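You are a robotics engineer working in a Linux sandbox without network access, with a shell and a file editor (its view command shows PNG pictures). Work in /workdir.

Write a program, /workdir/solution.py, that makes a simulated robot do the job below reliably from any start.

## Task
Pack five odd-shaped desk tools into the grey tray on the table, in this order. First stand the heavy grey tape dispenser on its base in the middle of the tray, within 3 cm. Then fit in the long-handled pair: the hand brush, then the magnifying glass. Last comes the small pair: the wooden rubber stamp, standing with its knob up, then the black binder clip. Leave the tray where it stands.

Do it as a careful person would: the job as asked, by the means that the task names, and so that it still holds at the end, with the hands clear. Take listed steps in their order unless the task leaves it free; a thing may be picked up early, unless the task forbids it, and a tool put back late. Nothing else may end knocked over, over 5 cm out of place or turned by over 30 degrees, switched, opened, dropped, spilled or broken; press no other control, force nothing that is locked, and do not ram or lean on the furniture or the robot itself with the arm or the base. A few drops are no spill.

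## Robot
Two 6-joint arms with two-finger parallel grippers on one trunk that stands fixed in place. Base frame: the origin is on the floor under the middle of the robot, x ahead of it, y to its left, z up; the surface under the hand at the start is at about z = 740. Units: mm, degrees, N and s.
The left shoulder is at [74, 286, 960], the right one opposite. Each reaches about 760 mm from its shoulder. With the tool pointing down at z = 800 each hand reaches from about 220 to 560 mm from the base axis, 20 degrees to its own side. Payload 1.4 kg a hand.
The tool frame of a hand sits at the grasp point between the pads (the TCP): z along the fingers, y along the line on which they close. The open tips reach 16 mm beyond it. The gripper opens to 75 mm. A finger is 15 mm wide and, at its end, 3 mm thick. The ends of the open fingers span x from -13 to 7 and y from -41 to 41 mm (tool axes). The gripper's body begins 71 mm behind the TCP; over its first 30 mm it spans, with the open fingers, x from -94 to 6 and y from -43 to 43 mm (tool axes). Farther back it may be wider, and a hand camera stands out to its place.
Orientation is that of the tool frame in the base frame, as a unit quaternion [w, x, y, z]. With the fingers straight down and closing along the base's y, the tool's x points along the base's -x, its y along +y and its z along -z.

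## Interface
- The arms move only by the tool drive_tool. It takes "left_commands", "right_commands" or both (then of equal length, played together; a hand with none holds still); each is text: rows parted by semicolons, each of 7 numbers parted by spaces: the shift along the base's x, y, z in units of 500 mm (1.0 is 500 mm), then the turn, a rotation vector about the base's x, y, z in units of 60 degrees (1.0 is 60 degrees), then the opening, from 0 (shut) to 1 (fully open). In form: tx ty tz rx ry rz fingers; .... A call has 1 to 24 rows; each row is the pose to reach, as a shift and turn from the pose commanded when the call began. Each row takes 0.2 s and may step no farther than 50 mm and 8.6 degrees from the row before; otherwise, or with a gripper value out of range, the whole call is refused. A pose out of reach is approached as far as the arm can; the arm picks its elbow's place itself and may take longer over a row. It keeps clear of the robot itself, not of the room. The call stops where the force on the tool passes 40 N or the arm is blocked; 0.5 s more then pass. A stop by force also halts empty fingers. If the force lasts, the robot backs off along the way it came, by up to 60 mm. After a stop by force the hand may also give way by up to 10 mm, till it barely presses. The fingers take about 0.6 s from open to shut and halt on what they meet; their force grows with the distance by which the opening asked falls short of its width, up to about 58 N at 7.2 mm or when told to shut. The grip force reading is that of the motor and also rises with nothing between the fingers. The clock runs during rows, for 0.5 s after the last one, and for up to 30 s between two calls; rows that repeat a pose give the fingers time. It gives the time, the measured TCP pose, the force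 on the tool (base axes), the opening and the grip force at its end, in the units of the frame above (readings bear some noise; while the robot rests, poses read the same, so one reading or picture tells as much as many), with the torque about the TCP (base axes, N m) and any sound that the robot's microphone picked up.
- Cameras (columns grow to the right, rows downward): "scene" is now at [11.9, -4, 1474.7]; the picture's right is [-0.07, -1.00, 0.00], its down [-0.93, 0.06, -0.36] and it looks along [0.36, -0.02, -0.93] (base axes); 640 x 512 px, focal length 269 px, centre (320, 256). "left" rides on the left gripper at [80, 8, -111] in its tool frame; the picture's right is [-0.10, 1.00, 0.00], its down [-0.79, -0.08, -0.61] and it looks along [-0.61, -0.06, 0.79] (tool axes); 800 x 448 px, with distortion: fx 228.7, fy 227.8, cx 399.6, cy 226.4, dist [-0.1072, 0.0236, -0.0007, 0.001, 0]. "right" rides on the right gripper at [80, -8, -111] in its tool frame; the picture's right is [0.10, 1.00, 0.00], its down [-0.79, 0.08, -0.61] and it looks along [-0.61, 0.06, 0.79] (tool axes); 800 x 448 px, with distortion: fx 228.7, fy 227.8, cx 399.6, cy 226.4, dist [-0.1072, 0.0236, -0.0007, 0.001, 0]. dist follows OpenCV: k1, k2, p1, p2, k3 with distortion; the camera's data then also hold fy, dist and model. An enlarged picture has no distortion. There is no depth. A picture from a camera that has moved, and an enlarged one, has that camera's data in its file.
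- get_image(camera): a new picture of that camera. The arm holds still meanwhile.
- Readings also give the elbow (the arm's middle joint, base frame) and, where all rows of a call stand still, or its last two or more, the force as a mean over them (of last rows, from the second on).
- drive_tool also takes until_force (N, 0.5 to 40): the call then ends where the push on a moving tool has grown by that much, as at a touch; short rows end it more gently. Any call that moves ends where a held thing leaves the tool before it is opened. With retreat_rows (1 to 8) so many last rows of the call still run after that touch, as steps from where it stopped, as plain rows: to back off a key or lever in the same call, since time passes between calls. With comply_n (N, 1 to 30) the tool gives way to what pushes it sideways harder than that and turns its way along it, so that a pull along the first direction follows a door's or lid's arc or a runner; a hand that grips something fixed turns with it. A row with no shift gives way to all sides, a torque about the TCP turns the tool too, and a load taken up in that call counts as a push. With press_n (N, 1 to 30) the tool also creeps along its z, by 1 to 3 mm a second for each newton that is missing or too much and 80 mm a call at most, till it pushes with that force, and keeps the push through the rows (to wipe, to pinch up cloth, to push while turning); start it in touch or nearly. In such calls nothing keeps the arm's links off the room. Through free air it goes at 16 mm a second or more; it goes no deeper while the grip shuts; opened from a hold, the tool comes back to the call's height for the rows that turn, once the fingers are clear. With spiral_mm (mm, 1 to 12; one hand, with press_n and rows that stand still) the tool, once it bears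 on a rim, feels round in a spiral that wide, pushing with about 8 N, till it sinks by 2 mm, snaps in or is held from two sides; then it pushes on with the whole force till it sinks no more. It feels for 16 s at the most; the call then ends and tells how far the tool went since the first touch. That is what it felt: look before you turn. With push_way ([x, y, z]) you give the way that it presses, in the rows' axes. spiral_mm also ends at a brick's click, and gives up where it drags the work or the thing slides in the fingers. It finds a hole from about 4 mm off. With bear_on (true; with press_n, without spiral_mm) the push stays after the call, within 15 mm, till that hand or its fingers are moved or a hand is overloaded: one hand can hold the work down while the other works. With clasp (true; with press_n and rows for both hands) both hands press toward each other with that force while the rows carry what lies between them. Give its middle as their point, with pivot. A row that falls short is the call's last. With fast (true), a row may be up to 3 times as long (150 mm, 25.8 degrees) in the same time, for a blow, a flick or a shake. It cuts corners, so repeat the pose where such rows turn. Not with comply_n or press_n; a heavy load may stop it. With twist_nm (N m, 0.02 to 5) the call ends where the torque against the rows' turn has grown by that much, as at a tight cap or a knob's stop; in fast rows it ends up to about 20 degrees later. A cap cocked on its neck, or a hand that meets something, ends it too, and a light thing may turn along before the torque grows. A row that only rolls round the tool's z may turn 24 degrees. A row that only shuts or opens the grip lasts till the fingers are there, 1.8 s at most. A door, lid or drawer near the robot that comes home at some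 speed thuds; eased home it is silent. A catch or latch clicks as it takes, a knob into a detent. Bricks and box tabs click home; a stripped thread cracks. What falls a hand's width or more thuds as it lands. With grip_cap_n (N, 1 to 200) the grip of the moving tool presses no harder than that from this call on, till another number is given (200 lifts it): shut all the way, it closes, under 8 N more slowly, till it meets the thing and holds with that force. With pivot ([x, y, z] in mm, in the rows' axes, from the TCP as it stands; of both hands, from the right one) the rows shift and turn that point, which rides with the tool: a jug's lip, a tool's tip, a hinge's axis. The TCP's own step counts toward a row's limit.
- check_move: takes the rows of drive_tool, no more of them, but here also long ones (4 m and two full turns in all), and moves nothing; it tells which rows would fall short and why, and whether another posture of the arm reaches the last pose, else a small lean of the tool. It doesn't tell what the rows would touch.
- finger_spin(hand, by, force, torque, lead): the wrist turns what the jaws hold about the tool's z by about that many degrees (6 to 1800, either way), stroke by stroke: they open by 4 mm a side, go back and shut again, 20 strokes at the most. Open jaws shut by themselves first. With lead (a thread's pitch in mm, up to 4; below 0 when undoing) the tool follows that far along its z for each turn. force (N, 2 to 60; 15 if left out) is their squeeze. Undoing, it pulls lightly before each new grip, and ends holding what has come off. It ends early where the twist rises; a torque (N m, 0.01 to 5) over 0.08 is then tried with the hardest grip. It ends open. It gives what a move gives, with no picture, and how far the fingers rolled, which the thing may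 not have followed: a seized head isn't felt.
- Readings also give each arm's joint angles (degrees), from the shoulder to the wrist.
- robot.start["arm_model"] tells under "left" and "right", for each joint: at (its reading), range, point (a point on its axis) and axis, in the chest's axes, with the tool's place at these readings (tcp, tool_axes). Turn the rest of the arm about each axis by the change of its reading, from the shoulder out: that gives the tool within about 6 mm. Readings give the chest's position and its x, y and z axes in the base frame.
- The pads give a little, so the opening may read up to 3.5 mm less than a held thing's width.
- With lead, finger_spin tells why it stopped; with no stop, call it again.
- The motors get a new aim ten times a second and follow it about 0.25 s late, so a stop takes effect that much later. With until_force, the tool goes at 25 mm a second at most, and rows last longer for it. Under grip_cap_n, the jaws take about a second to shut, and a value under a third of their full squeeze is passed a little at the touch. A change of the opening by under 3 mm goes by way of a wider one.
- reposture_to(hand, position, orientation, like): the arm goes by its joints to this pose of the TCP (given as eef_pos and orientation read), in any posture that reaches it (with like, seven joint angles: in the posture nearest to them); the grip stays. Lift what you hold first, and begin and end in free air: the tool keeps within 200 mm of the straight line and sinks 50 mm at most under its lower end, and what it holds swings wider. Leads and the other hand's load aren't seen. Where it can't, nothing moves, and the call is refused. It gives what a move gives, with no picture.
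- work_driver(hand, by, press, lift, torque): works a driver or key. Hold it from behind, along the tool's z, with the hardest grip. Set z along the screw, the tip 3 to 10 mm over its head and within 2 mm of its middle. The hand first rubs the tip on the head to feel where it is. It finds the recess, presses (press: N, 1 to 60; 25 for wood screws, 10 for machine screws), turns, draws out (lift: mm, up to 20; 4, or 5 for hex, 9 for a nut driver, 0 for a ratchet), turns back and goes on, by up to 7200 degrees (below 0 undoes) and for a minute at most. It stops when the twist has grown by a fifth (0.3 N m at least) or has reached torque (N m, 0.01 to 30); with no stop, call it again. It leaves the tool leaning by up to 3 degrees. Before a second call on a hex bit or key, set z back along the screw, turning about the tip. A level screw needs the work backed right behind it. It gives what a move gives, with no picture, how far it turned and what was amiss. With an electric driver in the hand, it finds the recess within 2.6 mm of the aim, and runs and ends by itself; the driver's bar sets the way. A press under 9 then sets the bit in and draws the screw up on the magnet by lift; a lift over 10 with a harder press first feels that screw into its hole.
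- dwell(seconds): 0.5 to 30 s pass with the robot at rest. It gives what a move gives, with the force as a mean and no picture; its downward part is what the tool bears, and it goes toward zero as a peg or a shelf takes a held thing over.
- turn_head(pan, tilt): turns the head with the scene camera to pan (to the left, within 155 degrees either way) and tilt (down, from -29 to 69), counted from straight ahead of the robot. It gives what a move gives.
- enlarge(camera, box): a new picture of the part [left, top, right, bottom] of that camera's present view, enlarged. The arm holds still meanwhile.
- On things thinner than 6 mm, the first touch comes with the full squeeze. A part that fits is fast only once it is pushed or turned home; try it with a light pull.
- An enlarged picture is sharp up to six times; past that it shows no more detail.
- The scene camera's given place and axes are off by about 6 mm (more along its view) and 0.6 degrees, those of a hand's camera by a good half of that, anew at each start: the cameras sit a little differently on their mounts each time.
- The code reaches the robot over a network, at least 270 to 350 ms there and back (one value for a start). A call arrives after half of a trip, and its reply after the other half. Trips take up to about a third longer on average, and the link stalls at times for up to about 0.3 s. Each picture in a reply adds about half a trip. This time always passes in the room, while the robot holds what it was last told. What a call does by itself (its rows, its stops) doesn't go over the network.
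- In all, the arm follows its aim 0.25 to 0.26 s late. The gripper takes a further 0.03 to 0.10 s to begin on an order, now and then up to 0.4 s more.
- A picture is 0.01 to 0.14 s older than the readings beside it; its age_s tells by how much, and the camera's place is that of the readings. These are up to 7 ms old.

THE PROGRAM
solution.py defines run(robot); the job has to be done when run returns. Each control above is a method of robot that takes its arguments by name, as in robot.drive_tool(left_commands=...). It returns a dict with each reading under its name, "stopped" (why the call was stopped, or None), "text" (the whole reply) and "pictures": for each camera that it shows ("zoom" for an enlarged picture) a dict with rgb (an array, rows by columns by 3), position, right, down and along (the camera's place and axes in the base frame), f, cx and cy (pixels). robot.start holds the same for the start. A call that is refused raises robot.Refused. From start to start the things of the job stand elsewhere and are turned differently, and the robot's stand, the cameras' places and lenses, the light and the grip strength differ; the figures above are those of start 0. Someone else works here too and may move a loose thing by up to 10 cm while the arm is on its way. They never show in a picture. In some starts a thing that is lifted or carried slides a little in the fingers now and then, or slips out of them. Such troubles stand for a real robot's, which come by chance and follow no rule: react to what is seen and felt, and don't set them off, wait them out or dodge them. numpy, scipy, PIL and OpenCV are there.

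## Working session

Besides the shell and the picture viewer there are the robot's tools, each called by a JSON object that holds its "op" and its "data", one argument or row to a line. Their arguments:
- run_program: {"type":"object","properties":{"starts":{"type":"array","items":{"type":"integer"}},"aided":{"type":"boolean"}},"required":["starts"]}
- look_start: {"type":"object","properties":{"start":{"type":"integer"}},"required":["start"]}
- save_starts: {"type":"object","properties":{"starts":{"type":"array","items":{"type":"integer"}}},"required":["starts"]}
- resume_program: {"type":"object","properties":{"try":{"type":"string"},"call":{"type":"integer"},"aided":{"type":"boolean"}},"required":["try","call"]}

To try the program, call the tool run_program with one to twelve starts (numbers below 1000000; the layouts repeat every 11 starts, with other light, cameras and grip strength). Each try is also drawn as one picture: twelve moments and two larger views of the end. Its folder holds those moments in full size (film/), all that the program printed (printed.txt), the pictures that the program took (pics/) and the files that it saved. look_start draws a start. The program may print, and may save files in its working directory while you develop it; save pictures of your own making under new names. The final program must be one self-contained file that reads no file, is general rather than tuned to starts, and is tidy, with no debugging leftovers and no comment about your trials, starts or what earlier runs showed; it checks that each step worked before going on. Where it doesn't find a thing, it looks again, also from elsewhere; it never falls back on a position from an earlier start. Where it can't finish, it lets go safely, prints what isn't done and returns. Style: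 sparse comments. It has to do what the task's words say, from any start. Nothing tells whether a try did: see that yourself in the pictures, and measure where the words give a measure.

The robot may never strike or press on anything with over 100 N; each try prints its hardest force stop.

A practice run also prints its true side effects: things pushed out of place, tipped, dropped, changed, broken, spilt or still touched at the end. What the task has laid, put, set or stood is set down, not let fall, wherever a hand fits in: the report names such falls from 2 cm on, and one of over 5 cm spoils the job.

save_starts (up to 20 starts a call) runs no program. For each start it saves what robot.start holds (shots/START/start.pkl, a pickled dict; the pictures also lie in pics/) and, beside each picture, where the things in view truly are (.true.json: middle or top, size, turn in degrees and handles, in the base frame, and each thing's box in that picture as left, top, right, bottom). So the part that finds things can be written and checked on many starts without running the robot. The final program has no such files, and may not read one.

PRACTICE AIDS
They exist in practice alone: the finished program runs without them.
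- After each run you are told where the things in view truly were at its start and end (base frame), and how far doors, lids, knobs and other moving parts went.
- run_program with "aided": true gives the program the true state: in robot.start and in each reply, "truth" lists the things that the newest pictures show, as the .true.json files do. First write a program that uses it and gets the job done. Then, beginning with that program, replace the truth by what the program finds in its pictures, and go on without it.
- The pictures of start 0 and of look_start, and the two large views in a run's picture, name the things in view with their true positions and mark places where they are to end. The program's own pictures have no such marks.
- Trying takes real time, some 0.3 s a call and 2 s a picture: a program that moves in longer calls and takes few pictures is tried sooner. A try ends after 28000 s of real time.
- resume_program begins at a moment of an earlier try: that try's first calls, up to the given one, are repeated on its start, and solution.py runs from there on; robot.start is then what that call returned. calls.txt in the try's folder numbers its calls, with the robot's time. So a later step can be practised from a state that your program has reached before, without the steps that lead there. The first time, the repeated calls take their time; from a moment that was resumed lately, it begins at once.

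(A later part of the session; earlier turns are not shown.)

{"op": "run_program", "data": {
  "starts": [65,62],
  "aided": true
}}

```text
start 65: the program ran to its end; ended at 115 s after 75 calls; force stops 0; side effects: none; picture: runs/019_start65/film.png
truly, at the start (base frame, mm): tape dispenser middle [552.0, -267.0, 776.0], turned -90.0 degrees; letter tray top [460.0, -33.0, 744.0], turned -90.0 degrees; hand brush middle [438.0, 145.0, 779.0], turned 0.0 degrees; magnifying glass middle [554.0, 304.0, 749.0], turned 43.0 degrees; rubber stamp middle [478.0, -255.0, 779.0], turned -95.0 degrees; binder clip middle [373.0, -298.0, 748.0], turned -176.0 degrees; letter tray middle [460.0, -33.0, 772.0], turned -90.0 degrees; left box latch middle [734.0, -163.0, 876.0], turned to 120.0 degrees (shut 0.0, open 120.0); storage box middle [734.0, -348.0, 822.0], turned -90.0 degrees
truly, at the end (base frame, mm): tape dispenser middle [552.0, -267.0, 776.0], turned -90.0 degrees; letter tray top [460.0, -33.0, 744.0], turned -90.0 degrees; hand brush middle [438.0, 145.0, 779.0], turned 0.0 degrees; magnifying glass middle [554.0, 304.0, 749.0], turned 43.0 degrees; rubber stamp middle [478.0, -255.0, 779.0], turned -95.0 degrees; binder clip middle [373.0, -298.0, 748.0], turned -176.0 degrees
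truly, parts that move: left box latch turns from 0 (shut) to 120 (open) degrees: 120 at the start, 120 to 120 on the way, 120 at the end; pink notebook cover turns from 0 (shut) to 185 (open) degrees: -0 at the start, -0 to -0 on the way, -0 at the end; flowered notebook cover turns from 0 (shut) to 185 (open) degrees: -0 at the start, -0 to -0 on the way, -0 at the end; lilac notebook cover turns from 0 (shut) to 185 (open) degrees: -0 at the start, -0 to -0 on the way, -0 at the end; four-sticker case lid turns from 0 (shut) to 175 (open) degrees: -0 at the start, -0 to -0 on the way, -0 at the end

start 62: the program ran to its end; ended at 108 s after 75 calls; force stops 0; side effects: none; picture: runs/019_start62/film.png
truly, at the start (base frame, mm): tape dispenser middle [506.0, -257.0, 776.0], turned -90.0 degrees; letter tray top [460.0, -33.0, 744.0], turned -90.0 degrees; hand brush middle [438.0, 145.0, 779.0], turned 0.0 degrees; magnifying glass middle [576.0, 317.0, 749.0], turned 121.0 degrees; rubber stamp middle [444.0, -385.0, 779.0], turned 106.0 degrees; binder clip middle [427.0, -224.0, 748.0], turned -123.0 degrees; letter tray middle [460.0, -33.0, 772.0], turned -90.0 degrees
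truly, at the end (base frame, mm): tape dispenser middle [506.0, -257.0, 776.0], turned -90.0 degrees; letter tray top [460.0, -33.0, 744.0], turned -90.0 degrees; hand brush middle [438.0, 145.0, 779.0], turned 0.0 degrees; magnifying glass middle [576.0, 317.0, 749.0], turned 121.0 degrees; rubber stamp middle [444.0, -385.0, 779.0], turned 106.0 degrees; binder clip middle [427.0, -224.0, 748.0], turned -123.0 degrees
truly, parts that move: pink notebook cover turns from 0 (shut) to 185 (open) degrees: -0 at the start, -0 to -0 on the way, -0 at the end; flowered notebook cover turns from 0 (shut) to 185 (open) degrees: -0 at the start, -0 to -0 on the way, -0 at the end; lilac notebook cover turns from 0 (shut) to 185 (open) degrees: -0 at the start, -0 to -0 on the way, -0 at the end; four-sticker case lid turns from 0 (shut) to 175 (open) degrees: -0 at the start, -0 to -0 on the way, -0 at the end; left box latch turns from 0 (shut) to 120 (open) degrees: 120 at the start, 120 to 120 on the way, 120 at the end
```

```bash
cd /workdir; for s in 65 62; do grep -E "sway|skip|STOP" runs/019_start$s/log.txt | sed 's/  */ /g' | cut -c1-260; done
```

```text
[10 18s] sway (-1, 55, 47, 70, 89, 40) [546.5 276.6 879.8] dz [-0.3 -0.1 -0.1 0. 0. 0. 0. ] dx [ 1.7 -0.3 -0.2 -0.2 -0.1 0. 0. ] ptp [0.1 0.2 0.3 0.4 0. 0.1] 1.02
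[18 29s] sway (-1, 55, 47, 60, 89, 40) [591.6 278.2 881.4] dz [ 3.3 -0.2 -0.2 -0.1 -0.1 0. 0. ] dx [ 1.5 -0.4 -0.3 -0.2 -0.1 0. 0. ] ptp [0. 0.8 1. 1. 0.1 0.1] 1.03
[26 40s] sway (-1, 55, 47, 50, 89, 40) [631.5 278.7 896.8] dz [ 0.5 0. -0.1 0. 0. 0. 0. ] dx [ 2.6 -0.3 -0.3 -0.2 -0.1 -0.1 0. ] ptp [0. 0.2 0.2 0.7 0.1 0.1] 1.08
[34 52s] sway (-1, 55, 47, 70, 89, 0) [539.2 304.1 880.2] dz [0.1 0. 0. 0. 0. 0. 0. ] dx [ 1. -0.4 -0.3 -0.2 -0.2 -0.1 0. ] ptp [0.1 0.4 0.6 0.7 0.1 0. ] 1.16
[42 64s] sway (33, 55, 38, 70, 95, 26) [489.8 18. 913.5] dz [0.2 0. 0. 0. 0. 0. 0. ] dx [ 1.4 -0.3 -0.3 -0.2 -0.1 -0.1 0. ] ptp [0.1 0.2 0.4 0.6 0.2 0.1] 1.14
[50 75s] sway (33, 55, 38, 60, 95, 26) [530.1 -8. 936.2] dz [-0.2 0. 0. 0. 0. 0. 0. ] dx [ 1.3 -0.3 -0.2 -0.2 -0.1 0. 0. ] ptp [0.1 0.2 0.2 0.5 0. 0.1] 1.15
[58 87s] sway (33, 45, 58, 70, 95, 26) [435.8 53. 903.7] dz [-0.9 -0.1 -0.1 -0.1 0. 0. 0. ] dx [-1.3 -0.4 -0.3 -0.2 -0.1 -0.1 0. ] ptp [0.1 0.2 0.6 0.2 0. 0.1] 0.97
[66 98s] sway (10, 35, 70, 70, 95, 26) [459.7 224.3 928.3] dz [-0.8 0. 0. 0. 0. 0. 0. ] dx [-1.4 -0.3 -0.2 -0.2 -0.1 -0.1 0. ] ptp [0. 0.4 0.7 0.4 0. 0. ] 0.97
[74 111s] sway (-1, 55, 47, 70, 89, 80) [575.4 263.4 881.6] dz [ 1.6 -0.2 -0.1 -0.1 -0.1 0. 0. ] dx [ 2. -0.4 -0.3 -0.2 -0.1 -0.1 0. ] ptp [0.1 0.2 0.3 0.6 0.1 0.1] 1.20
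[10 17s] sway (-1, 55, 47, 70, 89, 40) [547.8 276.4 877.4] dz [ 0.7 -0.2 -0.1 -0.1 -0.1 0. 0. ] dx [ 1.3 -0.3 -0.2 -0.2 -0.1 0. 0. ] ptp [0. 0.1 0.2 0.3 0.1 0.1] 1.27
[18 27s] sway (-1, 55, 47, 60, 89, 40) [589.8 277.4 876.1] dz [ 2.5 -0.4 -0.3 -0.2 -0.2 -0.1 0. ] dx [ 2.7 -0.4 -0.3 -0.2 -0.1 0. 0. ] ptp [0.1 0.4 0.4 0.9 0.2 0.1] 1.12
[26 37s] sway (-1, 55, 47, 50, 89, 40) [627.3 279.2 885.1] dz [ 1.2 -0.2 -0.2 -0.1 -0.1 0. 0. ] dx [ 1.2 -0.4 -0.3 -0.3 -0.2 -0.1 0. ] ptp [0.1 0.3 0.5 0.7 0.1 0. ] 0.85
[34 48s] sway (-1, 55, 47, 70, 89, 0) [539. 305.8 875.4] dz [-2.9 0.1 0.1 0.1 0.1 0. 0. ] dx [-2.2 -0.1 0. 0. 0. 0. 0. ] ptp [0. 0.3 1.3 0.6 0. 0. ] 1.07
[42 60s] sway (33, 55, 38, 70, 95, 26) [491.2 17. 916.8] dz [ 3.5 -0.2 -0.1 -0.1 -0.1 0. 0. ] dx [ 2. -0.4 -0.3 -0.2 -0.1 -0.1 0. ] ptp [0.1 0.4 0.5 0.7 0.2 0.1] 1.37
[50 70s] sway (33, 55, 38, 60, 95, 26) [528. -5.8 918.5] dz [ 0. -0.1 -0.1 -0.1 -0.1 0. 0. ] dx [ 0.6 -0.3 -0.3 -0.2 -0.1 -0.1 0. ] ptp [0. 0.2 0.5 0.6 0.1 0.1] 0.99
[58 81s] sway (33, 45, 58, 70, 95, 26) [435.4 53.3 903.5] dz [-0.3 0. 0. 0. 0. 0. 0. ] dx [-0.8 -0.4 -0.3 -0.3 -0.1 -0.1 0. ] ptp [0. 0.1 0.2 0.1 0.2 0.1] 1.19
[66 92s] sway (10, 35, 70, 70, 95, 26) [458.1 223.8 928.4] dz [ 0. -0.1 -0.1 -0.1 -0.1 0. 0. ] dx [-0.5 -0.3 -0.2 -0.1 -0.1 0. 0. ] ptp [0.1 0.1 0.2 0.1 0. 0.1] 0.90
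[74 104s] sway (-1, 55, 47, 70, 89, 80) [573.9 263.7 881.1] dz [-2.4 -0.1 -0.1 -0.1 0. 0. 0. ] dx [-2.1 -0.2 -0.2 -0.1 -0.1 0. 0. ] ptp [0. 0.2 0.3 0.2 0. 0.1] 0.94
```

```bash
cd /workdir; ls; wc -l src/*.py; cat build.py; cat src/10_geom.py src/20_shapes.py src/25_tools.py
```

```text
ba.py
baf.py
baf2.py
build.py
c1.py
c2.py
core.py
crate.pkl
dev_base.py
dev_tail.py
e1.py
e2.py
e3.py
e4.py
err.pkl
exp1.txt
f1.py
f2.py
f3.py
f4.py
f5.py
f6.py
f7.py
fr.pkl
g1.py
g2.py
geom_old.py
h1.py
kin.py
mock.py
models_dev.py
mount.pkl
par.json
pics
rp.py
runs
shots
show.py
solution.py
src
src_v1
src_v2
src_v3
st.pkl
start0
t1.py
t10.py
t11.py
t2.py
t3.py
t4.py
t5.py
t6.py
t7.py
t8.py
t9.py
top.py
truth.py
v
view_old.py
x_sway.py
  210 src/10_geom.py
  100 src/20_shapes.py
   69 src/25_tools.py
  276 src/30_view.py
   59 src/40_find.py
  202 src/50_arm.py
  193 src/60_world.py
  194 src/70_plan.py
  249 src/80_job.py
 1552 total
import glob,sys
src=''.join(open(f).read() for f in sorted(glob.glob('/workdir/src/*.py')))
if __name__=='__main__':
    if 'final' in sys.argv: src=''.join(l for l in src.splitlines(True) if '# DEV' not in l)
    else: src+=open('/workdir/dev_tail.py').read()
    open('/workdir/solution.py','w').write(src)
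import copy
import itertools
from collections import Counter, namedtuple
from contextlib import suppress

import cv2
import numpy as np
from scipy.ndimage import median_filter
from scipy.spatial import ConvexHull
from scipy.spatial.transform import Rotation

TABLE = 740.0
UP = np.array([0.0, 0.0, 1.0])
GREY, DARK, WOOD, TAPE, HAIR, WIRE, BULK = range(7)


# ---------------------------------------------------------------- geometry

def unit(v):
    return v / np.maximum(np.linalg.norm(v, axis=-1, keepdims=True), 1e-9)


def frame(shift=(0, 0, 0), turn=(0, 0, 0)):
    """4x4 pose, or a stack of them, from a shift in mm and a rotation vector in degrees."""
    shift, turn = np.broadcast_arrays(np.array(shift, float), np.array(turn, float))
    pose = np.zeros((*shift.shape[:-1], 4, 4))
    pose[..., :3, :3] = Rotation.from_rotvec(turn.copy(), degrees=True).as_matrix()
    pose[..., :3, 3], pose[..., 3, 3] = shift, 1
    return pose


def about(pivot, shift=(0, 0, 0), turn=(0, 0, 0)):
    return frame(np.add(pivot, shift), turn) @ frame(np.negative(pivot))


def inv(pose):
    return np.linalg.inv(pose)


def apply(pose, points):
    """Points carried by a pose, or by each of a stack of poses."""
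    shift = pose[:3, 3] if pose.ndim == 2 else pose[..., None, :3, 3]
    return np.asarray(points) @ np.swapaxes(pose[..., :3, :3], -1, -2) + shift


def turn_of(pose):
    return Rotation.from_matrix(pose[..., :3, :3]).as_rotvec(degrees=True)


def slant(v):
    return np.degrees(np.arccos(np.clip(v[..., 2], -1, 1)))


def heading(v):
    return np.degrees(np.arctan2(v[..., 1], v[..., 0]))


def wrap(angle):
    return (angle + 180) % 360 - 180


def ramp(value, low, high):
    return np.clip((value - low) / (high - low), 0, 1)


def sieved(points, size):
    """One point for each cube of that size."""
    return points[np.unique(np.floor(points / size).astype(int) @ (1, 2000, 4000000), return_index=True)[1]]


def thinned(weight, count):
    """About count indices, spread in proportion to weight."""
    total = np.cumsum(weight)
    return np.searchsorted(total, (np.arange(count) + 0.5) / count * total[-1])


# ---------------------------------------------------------------- shapes

def bar(rows, bevel=0.0):
    """Rings of a bar along x from rows (x, y0, y1, z0, z1)."""
    rings = []
    for x, y0, y1, z0, z1 in rows:
        b = min(bevel, 0.4 * abs(y1 - y0), 0.4 * abs(z1 - z0))
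        ring = [(y0, z0), (y1, z0), (y1, z1), (y0, z1)]
        if bevel:
            ring = [(y0 + b, z0), (y1 - b, z0), (y1, z0 + b), (y1, z1 - b),
                    (y1 - b, z1), (y0 + b, z1), (y0, z1 - b), (y0, z0 + b)]
        rings.append([(x, y, z) for y, z in ring])
    return np.array(rings, float)


def box(x0, x1, y0, y1, z0, z1):
    return bar([(x0, y0, y1, z0, z1), (x1, y0, y1, z0, z1)])


def turned(profile, axis, centre, squash=1.0, sides=20):
    """Rings of a body of revolution from rows (place on the axis, radius)."""
    a = np.arange(sides) * 2 * np.pi / sides
    rings = np.array([np.c_[np.full(sides, s), r * np.cos(a), squash * r * np.sin(a)] for s, r in profile])
    return np.roll(rings, axis, axis=2) + centre


def mirrored(rings, axis=1):
    return rings * np.where(np.arange(3) == axis, -1, 1)


def skin(rings):
    """Outward-facing triangles over a stack of rings; capped unless it closes on itself."""
    k, m = rings.shape[:2]
    index = np.arange(k * m).reshape(k, m)
    closed = np.allclose(rings[0], rings[-1])
    if closed:
        index[-1] = index[0]
    a, d = index[:-1], index[1:]
    b, c = np.roll(a, -1, 1), np.roll(d, -1, 1)
    faces = [np.stack(f, -1).reshape(-1, 3) for f in ((a, b, c), (a, c, d))]
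    if not closed:
        fan = np.array([(0, i, i + 1) for i in range(1, m - 1)])
        faces += [index[0][fan[:, ::-1]], index[-1][fan]]
    faces = np.vstack(faces)
    volume = np.linalg.det(rings.reshape(-1, 3)[faces]).sum()
    return faces if volume > 0 else faces[:, ::-1]


class Shape:
    """A rigid model: triangles, points along its edges and points on its surface."""

    def __init__(self, parts, spacing=3.0):
        starts = np.cumsum([0] + [r.size // 3 for _, r in parts])
        faces = [skin(r) + s for (_, r), s in zip(parts, starts)]
        part = np.concatenate([np.full(len(f), i) for i, f in enumerate(faces)])
        stuff = np.array([m for m, _ in parts])[part]
        self.corners = np.vstack([r.reshape(-1, 3) for _, r in parts])
        self.faces = np.vstack(faces)
        self.triangles = tri = self.corners[self.faces]
        cross = np.cross(tri[:, 1] - tri[:, 0], tri[:, 2] - tri[:, 0])
        normal = unit(cross)
        hulls = [ConvexHull(r.reshape(-1, 3)).equations for _, r in parts]
        solid = [not np.allclose(r[0], r[-1]) for _, r in parts]

        owner = {(f[i], f[i - 2]): n for n, f in enumerate(self.faces.tolist()) for i in range(3)}
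        rows = []
        for (a, b), one in owner.items():
            two = owner[b, a]
            if a < b and normal[one] @ normal[two] < 0.9995 and stuff[one] != BULK:
                n = max(1, round(np.linalg.norm(self.corners[b] - self.corners[a]) / spacing))
                rows += [(a, b, one, two, n, i) for i in range(n)]
        a, b, one, two, n, i = np.array(rows, int).reshape(-1, 6).T
        step = (self.corners[b] - self.corners[a]) / n[:, None]
        point = self.corners[a] + step * (i + 0.5)[:, None]
        keep = np.ones(len(a), bool)
        for k, hull in enumerate(hulls):
            for p, q in ((one, two), (two, one)):
                inside = ((point + 0.5 * normal[p] - 0.3 * normal[q]) @ hull[:, :3].T + hull[:, 3] < 0).all(1)
                keep &= ~(inside & solid[k] & (part[one] != k) & (stuff[one] == parts[k][0]))
        self.edge, self.step, self.edge_stuff = point[keep], step[keep], stuff[one][keep]
        self.sides = np.stack([normal[one], normal[two]])[:, keep]
        self.sharp = (self.sides[0] * self.sides[1]).sum(1) < 0.6

        self.areas = np.linalg.norm(cross, axis=1) / 2
        self.surface, pick = self.scatter(spacing)
        self.normal, self.stuff = normal[pick], stuff[pick]
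        self.cloud = sieved(self.scatter(1.5)[0], 2)
        self.low, self.high = self.corners.min(0), self.corners.max(0)
        self.middle = (self.low + self.high) / 2
        self.radius = np.linalg.norm(self.high - self.low) / 2
        self.sketches = {}

    def scatter(self, spacing):
        """Points all over the surface and the triangles they lie on."""
        rng = np.random.default_rng(0)
        pick = rng.choice(len(self.areas), int(self.areas.sum() / spacing ** 2), p=self.areas / self.areas.sum())
        return (rng.dirichlet(np.ones(3), len(pick))[:, :, None] * self.triangles[pick]).sum(1), pick

    def hides(self, eye, points, margin=2.0):
        """Which points lie behind this shape, seen from eye (all in the shape's frame)."""
        a, b, c = (self.triangles - eye).transpose(1, 0, 2)
        volume = (a * np.cross(b, c)).sum(1)
        front = volume < 0
        a, b, c = a[front], b[front], c[front]
        rays = (points - eye).astype(np.float32)
        u, v, w = (rays @ np.cross(p, q).T.astype(np.float32) for p, q in ((a, b), (b, c), (c, a)))
        short = (1 - margin / np.linalg.norm(rays, axis=1))[:, None]
        return ((u <= 0) & (v <= 0) & (w <= 0) & ((u + v + w) * short < volume[front])).any(1)

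    def outline(self, eye):
        """Indices of the edge points seen from eye, and whether each is on a silhouette."""
        facing = ((eye - self.edge) * self.sides).sum(2) > 0
        rim = facing[0] != facing[1]
        seen = np.flatnonzero(rim | (facing[0] & self.sharp))
        seen = seen[~self.hides(eye, self.edge[seen])]
        return seen, rim[seen]

    def sketch(self, eye):
        """A few edge points (with their directions) and tinted points (with their materials) seen from about eye."""
        key = tuple(np.round(4 * unit(eye - self.middle)))
        if key not in self.sketches:
            eye = self.middle + unit(np.array(key)) * 700
            seen, rim = self.outline(eye)
            weight = np.linalg.norm(np.cross(self.step[seen], unit(eye)), axis=1) * TRUST[self.edge_stuff[seen]]
            edges = seen[thinned(weight * np.where(rim, 1, 0.5), 48)]
            spots = self.tinted(eye, 12)
            self.sketches[key] = self.edge[edges], self.step[edges], self.surface[spots], self.stuff[spots]
        return self.sketches[key]

    def tinted(self, eye, count):
        """Indices of surface points seen from eye whose material has a telling colour."""
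        facing = (unit(eye - self.surface) * self.normal).sum(1)
        spots = np.flatnonzero(np.isin(self.stuff, (DARK, WOOD, TAPE, HAIR)) & (facing > 0.4))[:10 * count]
        return spots[~self.hides(eye, self.surface[spots])][:count]


# ---------------------------------------------------------------- the things (mm; origin on the floor under the middle)

def tray_shape():
    """Long axis along x, the open end at -x."""
    length, width, height, wall = 172, 127.2, 63.7, 2.2
    posts = [-length] + [-128.1 + 24.3 * i + side for i in range(12) for side in (-6.3, 6.3)] + [length]
    side = [box(-length, length, width - wall, width, *z) for z in ((0, 15.5), (49.9, height))]
    side += [box(a, b, width - wall, width, 15.5, 49.9) for a, b in zip(posts[::2], posts[1::2])]
    side.append(box(-length, wall - length, 97.2, width - wall, 8, height))
    side[-1][:, 0, 1] = 101
    parts = side + [mirrored(s) for s in side]
    parts += [box(a, b, wall - width, width - wall, 0, top) for a, b, top in
              ((length - wall, length, height), (-length, wall - length, 8), (wall - length, length - wall, 3))]
    for rings in parts:
        rings[..., :2] *= 1 - 4.1 * (1 - rings[..., 2:] / height) / np.array([length, width])
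    return Shape([(GREY, rings) for rings in parts], 5)


def dispenser_shape():
    """The cutter at -x."""
    tops = [(-73.3, 48), (-71, 55.5), (-62, 55.5), (-54, 43.4), (-45, 32.4), (-33, 30.4), (0, 36), (20, 44.6),
            (36, 49.8), (58, 39), (70, 28.8), (73.8, 16.5)]
    wall = bar([(x, 17.4, 28.3, 0, z) for x, z in tops], 1.5)
    hub = turned([(9.8, 16.4), (23, 16.4)], 1, (27, 0, 38.6))
    return Shape([(GREY, wall), (GREY, mirrored(wall)), (GREY, box(-74.5, -58.4, -17.4, 17.4, 0, 53)),
                  (GREY, box(-58.4, 76, -17.4, 17.4, 0, 10)), (DARK, hub), (DARK, mirrored(hub)),
                  (TAPE, turned([(-9.8, 33.2), (9.8, 33.2)], 1, (27, 0, 38.6), sides=28)),
                  (TAPE, bar([(-66, -9.8, 9.8, 55.9, 56.1), (21.4, -9.8, 9.8, 71.1, 71.3)]))])


def brush_shape():
    """On its bristles, the head at +x."""
    head = bar([(x, -w, w, 51, 60.5) for x, w in ((-20.6, 16.2), (105, 16.2), (138.2, 12.5))], 2.5)
    handle = bar([(x, -w, w, z0, z1) for x, w, z0, z1 in (
        (-140.5, 4.8, 65, 69), (-132, 9.8, 59.5, 73.8), (-100, 10, 54.4, 73.7), (-60, 10.5, 51.4, 70.3),
        (-18, 10.7, 52, 66.3), (6, 9.1, 52, 65.8))], 3.5)
    bristles = np.array([[(x, -25, 0), (x, 25, 0), (x, 10, 51), (x, -10, 51)] for x in (-11, 131.5)], float)
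    shape = Shape([(GREY, head), (GREY, handle), (HAIR, bristles)])
    shape.cloud[:, 1] = shape.cloud[:, 1].clip(-18, 18)  # the outer bristles give way
    return shape


def magnifier_shape():
    """The lens at +x."""
    ring = turned([(3, 37.5), (3, 41.5), (12, 41.5), (12, 37.5), (3, 37.5)], 2, (52.5, 0, 0), sides=32)
    lens = turned([(4, 38.5), (10, 38.5)], 2, (52.5, 0, 0), sides=16)
    handle = turned([(-94.7, 3), (-92, 8), (-85, 11.6), (-70, 12.3), (-50, 11.8), (-25, 9), (-5, 7.7), (14, 8.8)],
                    0, (0, 0, 8.6), 0.75, 16)
    return Shape([(DARK, ring), (BULK, lens), (DARK, handle)])


def stamp_shape():
    block = bar([(x, -w, w, 2.5, top) for x, w, top in
                 ((-30.5, 12.7, 14.7), (-28.5, 14.7, 16.7), (28.5, 14.7, 16.7), (30.5, 12.7, 14.7))], 2)
    ball = [(60.1 - 18.3 * np.cos(a), 15.7 * np.sin(a)) for a in np.radians([40, 60, 80, 100, 120, 140, 158, 173])]
    knob = turned([(16.7, 9), (27, 8), (36, 7.5), (44, 9)] + ball, 2, (0, 0, 0))
    return Shape([(WOOD, block), (WOOD, knob), (BULK, box(-28, 28, -13, 13, 0, 2.5))], 2.5)


def clip_shape():
    """The wire handles at +y."""
    section = [(-23.5, 15.3), (-25.4, 1), (-10, 0), (-4.3, 5.5), (-8.3, 14.2)]
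    body = np.array([[(x, y, z) for y, z in section] for x in (-15.8, 15.8)])
    path = np.array([(12.5, -4.5, 6), (5.3, 0.5, 5.5), (6.3, 21, 3.4), (3.5, 25, 3)])
    path = np.vstack([path, mirrored(path, 0)[::-1]])
    side = np.cross(unit(np.gradient(path, axis=0)), UP)
    return Shape([(DARK, body), (WIRE, path[:, None] + np.stack([side, 0 * side + UP, -side, 0 * side - UP], 1))], 2)


def rounded(length, width, radius, z):
    angles = np.radians([quarter + a for quarter in (0, 90, 180, 270) for a in (1, 30, 60, 89)])
    ring = np.c_[np.cos(angles), np.sin(angles)]
    return np.c_[np.sign(ring) * (length - radius, width - radius) + radius * ring, np.full(len(ring), z)]


def crate_shape():
    """The glinting lines that show the clear storage box."""
    loops = [(133, 91, 16, -2), (160, 112, 32, 147), (151, 101, 21, 158)]
    return Shape([(WIRE, np.array([rounded(a + i, b + i, r + i, z + j) for i, j in ((0, 0), (1, 1), (0, 2), (-1, 1), (0, 0))]))
                  for a, b, r, z in loops], 6)


def finger_shape(spacing):
    """In the tool's frame, with the pad at y = 0."""
    rows = [(16, -3.5, 0, 2), (3, -17, 0, 3.4), (-17, -35, 0.7, 8.3), (-37, -52, 1.7, 17.5), (-52, -75, 2.9, 23.2),
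            (-60, -95, 3.5, 24)]
    blade = np.array([[(back, y0, z), (7.3, y0, z), (7.3, y1, z), (back, y1, z)] for z, back, y0, y1 in rows], float)
    return Shape([(DARK, blade), (BULK, box(-95, 8, -30, 26, -72, -59))], spacing)


TRAY = tray_shape()
CRATE = crate_shape()
CRATE_BULK = [(0, 136, 95), (112, 153, 103), (116, 198, 104), (136, 198, 106), (140, 198, 117), (168, 168, 117)]  # z, x, y
FINGER = finger_shape(2)
PALM = Shape([(BULK, box(-94, 8, -46, 46, -101, -64)), (BULK, box(-76, -12, -32, 32, -220, -101))], 12)
HAND_CAMERA = Shape([(BULK, box(64, 108, -28, 28, -145, -97)), (BULK, box(-12, 64, -15, 15, -150, -115))], 12)
WRIST = Shape([(BULK, turned([(30, 32), (92, 32)], 0, (0, 0, 0), sides=12))], 12)
MIRROR = np.diag([1, -1, 1, 1])


class Tool:
    """A thing to pack: its shape, the other ways it can lie, and where the pads may take it."""

    def __init__(self, name, shape, sure, spots, lying, rolls=(0,), upright=False, span=360):
        self.name, self.shape, self.sure, self.upright = name, shape, sure, upright
        self.body = self.home = None
        self.set_down = False
        self.mirages = []
        self.rests = [self.resting(frame(turn=turn)) for turn in [(0, 0, 0)] + lying]
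        self.yaws = np.arange(0, span, min(630 / shape.radius, 15))
        self.points = sieved(shape.cloud, 7)
        grips = []
        for point, axis, depth, cost in spots:
            axis = unit(np.array(axis, float))
            for closing in (axis, -axis):
                base = frame(point)
                normal = unit(np.cross(closing, UP if abs(axis[2]) < 0.9 else (1, 0, 0)))
                base[:3, :3] = np.c_[normal, closing, np.cross(normal, closing)]
                for spin in range(0, 360, 10):
                    for roll in rolls:
                        pose = base @ frame(turn=(0, spin, 0)) @ frame(turn=(roll, 0, 0)) @ frame((2, 0, depth - 16))
                        x, y, z = apply(inv(pose), self.points).T
                        between = (z < 16) & (x < 8) & (x > z - 20)
                        if between.any() and not ((z < -54) & (np.abs(x) < 100) & (np.abs(y) < 50)).any():
                            grips.append((pose, 2 * np.abs(y[between]).max(), cost + (roll / 7) ** 2))
        self.grips, self.widths, self.costs = (np.array(column) for column in zip(*grips))

    def resting(self, turn):
        corners = apply(turn, self.shape.corners)
        return frame((0, 0, -corners[:, 2].min())) @ turn

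    def rest_like(self, pose):
        """The way of lying that comes nearest to this pose."""
        return max(self.rests, key=lambda rest: rest[2, :3] @ pose[2, :3])

    def distrust(self, hold):
        """Make grips like this one cost more."""
        apart = inv(hold) @ self.grips
        self.costs += 1.5 * ((np.linalg.norm(apart[:, :3, 3], axis=1) < 9) & (np.linalg.norm(turn_of(apart), axis=1) < 14))


def level(*headings):
    return [(np.cos(a), np.sin(a), 0) for a in np.radians(headings)]


def make_tools():
    """In packing order. A spot is (point, closing axis, reach of the tips past it, cost)."""
    across = (0, 1, 0)
    return [
        Tool("tape dispenser", dispenser_shape(), 0.58,
             [((x, 0, z), across, depth, cost) for x, z, depth, cost in
              ((4, 24, 14, 0), (-8, 24, 14, 1), (16, 24, 14, 1), (16, 34, 10, 1), (22, 38, 9, 2.5))],
             [(90, 0, 0), (-90, 0, 0)], upright=True),
        Tool("hand brush", brush_shape(), 0.48,
             [((25, 0, 55), across, 13, 0), ((25, 0, 55), across, 8, 1), ((-40, 0, 60), across, 14, 2.5),
              ((-35, 0, 60), UP, 8, 1)],
             [(96, 0, 0), (-96, 0, 0)]),
        Tool("magnifying glass", magnifier_shape(), 0.74,
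             [((x, 0, 8.6), across, 6.5, cost) for x, cost in ((-6, 0), (-22, 0.7), (-45, 2.5))],
             [], rolls=(0, -8, 8, -16, 16)),
        Tool("rubber stamp", stamp_shape(), 0.68,
             [((0, 0, 60), axis, 13, 0) for axis in level(0, 30, 60, 90, 120, 150)],
             [(91, 0, 0), (0, 103, 0)], upright=True, span=180),
        Tool("binder clip", clip_shape(), 0.70,
             [((0, -16, 8), axis, 6, cost) for axis, cost in zip(level(0, -18, 18), (0, 3, 3))] + [((0, 12, 4), (1, 0, 0), 3, 5)],
             [(172, 0, 0), (0, 90, 0)], rolls=(0, -8, 8, -16, 16)),
    ]
```

```bash
cd /workdir; cat src/30_view.py src/40_find.py
```

```text
# ---------------------------------------------------------------- pictures

TRUST = np.array([1.0, 1.0, 1.0, 1.5, 0.4, 0.5, 0.0])  # how surely each material shows its edges
BINS = 10


class View:
    """A pinhole picture; pose holds the camera's right, down and forward axes and its place."""

    def __init__(self, rgb, pose, f, cx, cy):
        self.rgb, self.pose, self.f = rgb, pose, f
        self.centre = np.array([cx, cy]) - 0.5
        self.size = np.array(rgb.shape[1::-1])
        self.cache = {}

    @classmethod
    def of(cls, picture):
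        pose = np.eye(4)
        axes = np.stack([picture[k] for k in ("right", "down", "along")], 1)
        pose[:3, :3] = Rotation.from_matrix(axes).as_matrix()
        pose[:3, 3] = picture["position"]
        return cls(picture["rgb"], pose, picture["f"], picture["cx"], picture["cy"])

    def at(self, pose):
        view = copy.copy(self)
        view.pose = pose
        return view

    @property
    def eye(self):
        return self.pose[:3, 3]

    def project(self, points):
        local = (points - self.eye) @ self.pose[:3, :3]
        depth = np.maximum(local[..., 2], 1.0)
        return self.f * local[..., :2] / depth[..., None] + self.centre, depth

    def holds(self, pixels, border=3):
        return ((pixels >= border) & (pixels < self.size - border)).all(-1)

    def sample(self, maps, layers, points):
        u, v = np.moveaxis(np.clip(self.project(points)[0] + 0.5, 0, self.size - 1).astype(int), -1, 0)
        return maps[layers, v, u]

    def direction(self, points, steps):
        """For edges through points: their pixels, normals in the picture, bins and lengths in pixels."""
        pixel = self.project(points)[0]
        along = self.project(points + steps)[0] - pixel
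        normal = unit(along) @ np.array([[0, 1], [-1, 0]])
        bins = np.round(np.arctan2(normal[:, 1], normal[:, 0]) * BINS / np.pi).astype(int) % BINS
        return pixel, normal, bins, np.linalg.norm(along, axis=1)

    def colours(self, blur):
        """Log brightness, yellowness and redness."""
        r, g, b = np.log(cv2.GaussianBlur(self.rgb.astype(np.float32), (0, 0), blur) + 12).transpose(2, 0, 1)
        return np.dstack([(r + g + b) / 3, (r + g) / 2 - b, r - g])

    def gradients(self):
        """Structure tensor as (energy, cos 2a part, sin 2a part), in units of the grain's energy."""
        if "gradients" not in self.cache:
            image = self.colours(1.0) * np.float32([1, 0.6, 0.4])
            gx, gy = (cv2.Sobel(image, cv2.CV_32F, *d, scale=1 / 8) for d in ((1, 0), (0, 1)))
            xx, yy, xy = ((p * q).sum(2) for p, q in ((gx, gx), (gy, gy), (gx, gy)))
            tensor = cv2.GaussianBlur(np.dstack([xx + yy, xx - yy, 2 * xy]), (0, 0), 0.7)
            self.cache["gradients"] = tensor / (3 * np.percentile(tensor[::3, ::3, 0], 40) + 0.004 ** 2)
        return self.cache["gradients"]

    def nearness(self, tolerance):
        """For each of BINS directions, how near an edge of that direction is, less the local average."""
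        if tolerance not in self.cache:
            energy, cos, sin = self.gradients().transpose(2, 0, 1)
            angle = np.arctan2(sin, cos) / 2
            height = np.minimum(np.sqrt(np.hypot(cos, sin)) * 100, 30000)
            thin = cv2.Canny(*((height * f(angle)).astype(np.int16) for f in (np.cos, np.sin)), 100, 170, L2gradient=True)
            thin = (thin > 0) & (np.hypot(cos, sin) > 0.6 * energy)
            maps = []
            for k in range(BINS):
                edges = thin & (np.cos(2 * (angle - k * np.pi / BINS)) > np.cos(1.7 * np.pi / BINS))
                distance = cv2.distanceTransform((~edges).astype(np.uint8), cv2.DIST_L2, 3)
                near = np.exp(-0.5 * np.minimum(distance / tolerance, 6) ** 2)
                near -= 0.7 * cv2.blur(near, (int(10 * tolerance) | 1,) * 2)
                near[[0, -1]], near[:, [0, -1]] = 0, 0
                maps.append(near)
            self.cache[tolerance] = np.array(maps)
        return self.cache[tolerance]

    def likeness(self):
        """For each material, how much each pixel looks like it against its surroundings (0 to 1)."""
        if "likeness" not in self.cache:
            image = self.colours(1.2)
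            step = max(2, round(7 * self.f / (self.eye[2] - TABLE)))
            ground = median_filter(image[::step, ::step], (15, 15, 1))
            light, yellow, red = (image - cv2.resize(ground, image.shape[1::-1])).transpose(2, 0, 1)
            maps = np.zeros((len(TRUST), *light.shape), np.float32)
            maps[DARK] = ramp(-light, 0.2, 0.7) * ramp(-np.abs(red), -0.35, -0.2)
            maps[WOOD] = ramp(yellow, 0.15, 0.4) * ramp(red, 0.08, 0.2)
            maps[TAPE] = ramp(yellow, 0.12, 0.35) * ramp(-red, -0.35, -0.2)
            maps[HAIR] = ramp(-light, 0.1, 0.5) * ramp(yellow, 0, 0.15)
            maps[:, [0, -1]], maps[:, :, [0, -1]] = 0, 0
            self.cache["likeness"] = maps
        return self.cache["likeness"]


class Body:
    """A shape at a pose."""

    def __init__(self, shape, pose):
        self.shape, self.pose = shape, pose

    def moved(self, motion):
        return Body(self.shape, motion @ self.pose)

    @property
    def middle(self):
        return apply(self.pose, self.shape.middle)

    def holds(self, point):
        point = apply(inv(self.pose), point)
        return ((point > self.shape.low) & (point < self.shape.high)).all()

    def distance(self, other):
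        """How far its farthest corner lies from the same corner of the other."""
        return np.linalg.norm(apply(self.pose, self.shape.corners) - apply(other.pose, self.shape.corners), axis=1).max()

    def hides(self, eye, points):
        back = inv(self.pose)
        eye, points = apply(back, eye), apply(back, points)
        with np.errstate(divide="ignore", invalid="ignore"):
            near, far = np.sort([(c - eye) / (points - eye) for c in (self.shape.low, self.shape.high)], 0)
        hidden = near.max(1) < np.minimum(far.min(1), 1)
        if hidden.any():
            hidden[hidden] = self.shape.hides(eye, points[hidden])
        return hidden


class Outline:
    """The edge points of some bodies that a view should show."""

    def __init__(self, view, bodies, others=()):
        rows = []
        for n, body in enumerate(bodies):
            shape = body.shape
            seen, rim = shape.outline(apply(inv(body.pose), view.eye))
            point = apply(body.pose, shape.edge[seen])
            keep = view.holds(view.project(point)[0])
            for other in [*bodies, *others]:
                if other is not body and keep.any():
                    keep[keep] = ~other.hides(view.eye, point[keep])
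            trust = np.where(rim, 1, 0.5) * TRUST[shape.edge_stuff[seen]]
            rows.append(np.c_[point, shape.step[seen] @ body.pose[:3, :3].T, trust, np.full(len(seen), n)][keep])
        rows = np.vstack(rows)
        self.view, self.point, self.step, self.body = view, rows[:, :3], rows[:, 3:6], rows[:, 7].astype(int)
        self.pixel, self.normal, self.bin, length = view.direction(self.point, self.step)
        self.scale = view.f / view.project(self.point)[1]
        self.weight = rows[:, 6] * length / self.scale

    def slopes(self):
        """For each point, the world vector whose product with a shift is the move across the edge."""
        view = self.view
        inward = -(self.normal * (self.pixel - view.centre)).sum(1) / view.f
        return np.c_[self.normal, inward] @ view.pose[:3, :3].T

    def matches(self, reach):
        """Offsets in mm and strengths of the picture's edges across each point."""
        steps = np.linspace(-reach, reach, 2 * int(np.clip(reach * np.median(self.scale), 5, 24)) + 1)
        at = (self.pixel[:, None] + (self.normal * self.scale[:, None])[:, None] * steps[:, None]).astype(np.float32)
        energy, cos, sin = cv2.remap(self.view.gradients(), at[..., 0], at[..., 1], cv2.INTER_LINEAR).transpose(2, 0, 1)
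        nx, ny = self.normal.T[..., None]
        across = cos * (nx * nx - ny * ny) + sin * 2 * nx * ny
        height = np.sqrt(np.maximum(energy + across, 0))
        left, mid, right = height[:, :-2], height[:, 1:-1], height[:, 2:]
        peak = (mid > left) & (mid >= right)
        offset = steps[1:-1] + (steps[1] - steps[0]) * peak * (right - left) / (2 * (2 * mid - left - right) + 1e-9)
        aligned = np.clip(across / (energy + 1e-9), 0, 1) ** 4
        return offset, peak * (aligned * np.sqrt(energy) / (np.sqrt(energy) + 2))[:, 1:-1]

    def support(self):
        """Per point, how well an edge of the picture runs through it (0 to 1)."""
        offset, strength = self.matches(4.0)
        tolerance = np.hypot(1.0, 0.7 / self.scale)[:, None]
        return (strength * np.exp(-0.5 * (offset / tolerance) ** 2)).max(1)


class Imprint(Shape):
    """A body's shape with just the edges that a view shows of it, where it shows them."""

    def __init__(self, view, body, others):
        vars(self).update(vars(body.shape))
        line = Outline(view, [body], others)
        offset, strength = line.matches(4.0)
        fit = strength * np.exp(-0.5 * (offset / 2.5) ** 2)
        keep = np.flatnonzero(fit.max(1) > 0.3)
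        shift = offset[keep, fit[keep].argmax(1), None] * line.normal[keep] @ view.pose[:3, :2].T
        self.edge, self.step = apply(inv(body.pose), line.point[keep] + shift), line.step[keep] @ body.pose[:3, :3]
        self.edge_stuff = np.full(len(keep), GREY)

    def outline(self, eye):
        return np.arange(len(self.edge)), np.ones(len(self.edge), bool)


def outlines(views, bodies, others=()):
    return [line for line in (Outline(view, bodies, others) for view in views) if len(line.point) > 5]


def support(views, bodies, others=(), least=1.0):
    """The share of the bodies' outline that the pictures bear out, and the outline's length."""
    lines = outlines(views, bodies, others)
    length = sum(line.weight.sum() for line in lines)
    return sum(line.weight @ line.support() for line in lines) / max(length, least), length


def refine(views, bodies, pivot, sigma, others=(), widths=(5, 2.5, 1.2), start=None, own=None):
    """Lay bodies on the pictures' edges by a common motion (shift, turn about pivot) of spread sigma and,
    with own, by one more motion each. Gives the common motion and the bodies moved by their own."""
    spreads = np.concatenate([sigma, *(own or [])])
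    prior = np.diag(1 / np.square(np.maximum(spreads, 1e-3)))
    state = np.zeros(len(spreads))
    if start is not None:
        state[:6] = start

    def adjusted():
        if own is None:
            return bodies
        return [b.moved(about(b.middle, *s.reshape(2, 3))) for b, s in zip(bodies, state[6:].reshape(-1, 6))]

    for width in widths:
        moved = [b.moved(about(pivot, state[:3], state[3:6])) for b in adjusted()]
        terms = []
        for line in outlines(views, moved, others):
            slope = line.slopes()
            blocks = [np.c_[slope, np.radians(np.cross(line.point - pivot - state[:3], slope))]]
            for n, body in enumerate(moved if own else []):
                blocks.append(np.c_[slope, np.radians(np.cross(line.point - body.middle, slope))] * (line.body == n)[:, None])
            terms.append((np.hstack(blocks), line.weight, *line.matches(2.5 * width + 1)))
        change = np.zeros(len(state))
        for spread in np.geomspace(width, width / 2, 6):
            info, pull = prior.copy(), -prior @ state
            for jacobian, weight, offset, strength in terms:
                share = strength ** 2 * np.exp(-0.5 * ((offset - (jacobian @ change)[:, None]) / spread) ** 2)
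                share *= (weight / (share.sum(1) + 0.08))[:, None] / (12 * max(spread, 0.8) ** 2)
                info += (jacobian.T * share.sum(1)) @ jacobian
                pull += jacobian.T @ (share * offset).sum(1)
            change = np.linalg.solve(info, pull)
        state += change
    return state[:6], adjusted()


def align(views, bodies, pivot, sigma, others=(), tries=4):
    """Like refine, but from far off: scatter guesses, then refine the best. Gives the motion and its support."""
    sigma, rng = np.maximum(sigma, 1e-3), np.random.default_rng(0)
    lines = outlines(views, bodies, others)
    if not lines:
        return np.zeros(6), 0.0
    picks = [thinned(line.weight, 300 // len(lines)) for line in lines]
    guesses = rng.normal(size=(3000, 6)) * sigma * rng.uniform(0.4, 1.4, (3000, 1))
    for tolerance, scatter in ((6.0, 0.3), (4.0, 0.15), (3.0, 0.08), (2.5, 0)):
        turns = Rotation.from_rotvec(guesses[:, 3:], degrees=True).as_matrix()
        score = -0.004 * np.square(guesses / sigma).sum(1)
        for line, pick in zip(lines, picks):
            points = (line.point[pick] - pivot) @ turns.transpose(0, 2, 1) + pivot + guesses[:, None, :3]
            near = line.view.nearness(max(2, round(tolerance * np.median(line.scale))))
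            score += line.view.sample(near, line.bin[pick], points).mean(1) / len(lines)
        guesses = guesses[np.argsort(-score)]
        if scatter:
            guesses = np.repeat(guesses[:60], 25, 0) + rng.normal(size=(1500, 6)) * sigma * scatter
    lever = np.r_[np.ones(3), np.full(3, np.radians(np.linalg.norm(lines[0].point - pivot, axis=1).mean()))]
    results = []
    while len(guesses) and len(results) < tries:
        state = refine(views, bodies, pivot, sigma, others, (3, 1.8, 1.2), guesses[0] if results else None)[0]
        moved = [b.moved(about(pivot, state[:3], state[3:])) for b in bodies]
        results.append((state, support(views, moved, others)[0]))
        if len(results) > 1:
            guesses = guesses[np.linalg.norm((guesses - guesses[0]) * lever, axis=1) > 8]
    return max(results, key=lambda r: r[1] - 0.001 * np.square(r[0] / sigma).sum())


# ---------------------------------------------------------------- searching

AREA = np.array([[200.0, -600.0], [680.0, 600.0]])  # what the arms can get at
ON_TABLE = np.array([5, 5, 0.5, 0.3, 0.3, 6])


def around(body):
    return body.middle[:2] + np.array([[-120], [120]])


def tint(views, body, others=()):
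    """How well the colours in the pictures agree with the body's materials."""
    values = [np.zeros(0)]
    for view in views:
        spots = body.shape.tinted(apply(inv(body.pose), view.eye), 80)
        points = apply(body.pose, body.shape.surface[spots])
        keep = view.holds(view.project(points)[0])
        for other in others:
            keep &= ~other.hides(view.eye, points)
        values.append(view.sample(view.likeness(), body.shape.stuff[spots], points)[keep])
    values = np.concatenate(values)
    return values.sum() / max(len(values), 5)


def candidates(views, shape, rest, yaws, area=AREA, count=6, cell=120, step=6):
    """The likeliest poses of a shape that lies as rest, from trying it all over the area."""
    offsets = np.arange(step / 2, cell, step) - cell / 2
    shifts = np.stack(np.meshgrid(offsets, offsets, [0]), -1).reshape(-1, 1, 3)
    maps = [np.concatenate([view.nearness(max(2, round(4 * view.f / (view.eye[2] - TABLE)))), view.likeness()])
            for view in views]
    found = []
    for x in np.arange(area[0][0] + cell / 2, area[1][0] + cell / 2, cell):
        for y in np.arange(area[0][1] + cell / 2, area[1][1] + cell / 2, cell):
            rim = (x, y, TABLE) + np.sign(shifts[[0, len(offsets) - 1, -1, -len(offsets)], 0]) * cell / 2
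            near = [i for i, view in enumerate(views)
                    if view.holds(view.project(rim)[0], -shape.radius * view.f / 1000).any()]
            for yaw in yaws if near else ():
                pose = frame((x, y, TABLE), (0, 0, yaw)) @ rest
                edges, steps, spots, stuff = shape.sketch(apply(inv(pose), views[near[0]].eye))
                points = apply(pose, np.vstack([edges, spots]))
                weight = np.r_[np.full(len(edges), 1 / len(edges)), np.full(len(spots), 0.3 / max(len(spots), 1))]
                score = 0
                for i in near:
                    bins = views[i].direction(points[:len(edges)], steps @ pose[:3, :3].T)[2]
                    score = score + views[i].sample(maps[i], np.r_[bins, BINS + stuff], points + shifts) @ weight
                found.append((score.max(), frame(shifts[score.argmax(), 0]) @ pose))
    best = []
    for _, pose in sorted(found, key=lambda f: -f[0]):
        if len(best) < count and all(Body(shape, pose).distance(b) > 25 for b in best):
            best.append(Body(shape, pose))
    return best


def settle(views, body, others=(), sigma=ON_TABLE, widths=(5, 2.5, 1.2)):
    """The body, moved onto the edges in the pictures."""
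    state = refine(views, [body], body.middle, sigma, others, widths)[0]
    return body.moved(about(body.middle, state[:3], state[3:]))
```

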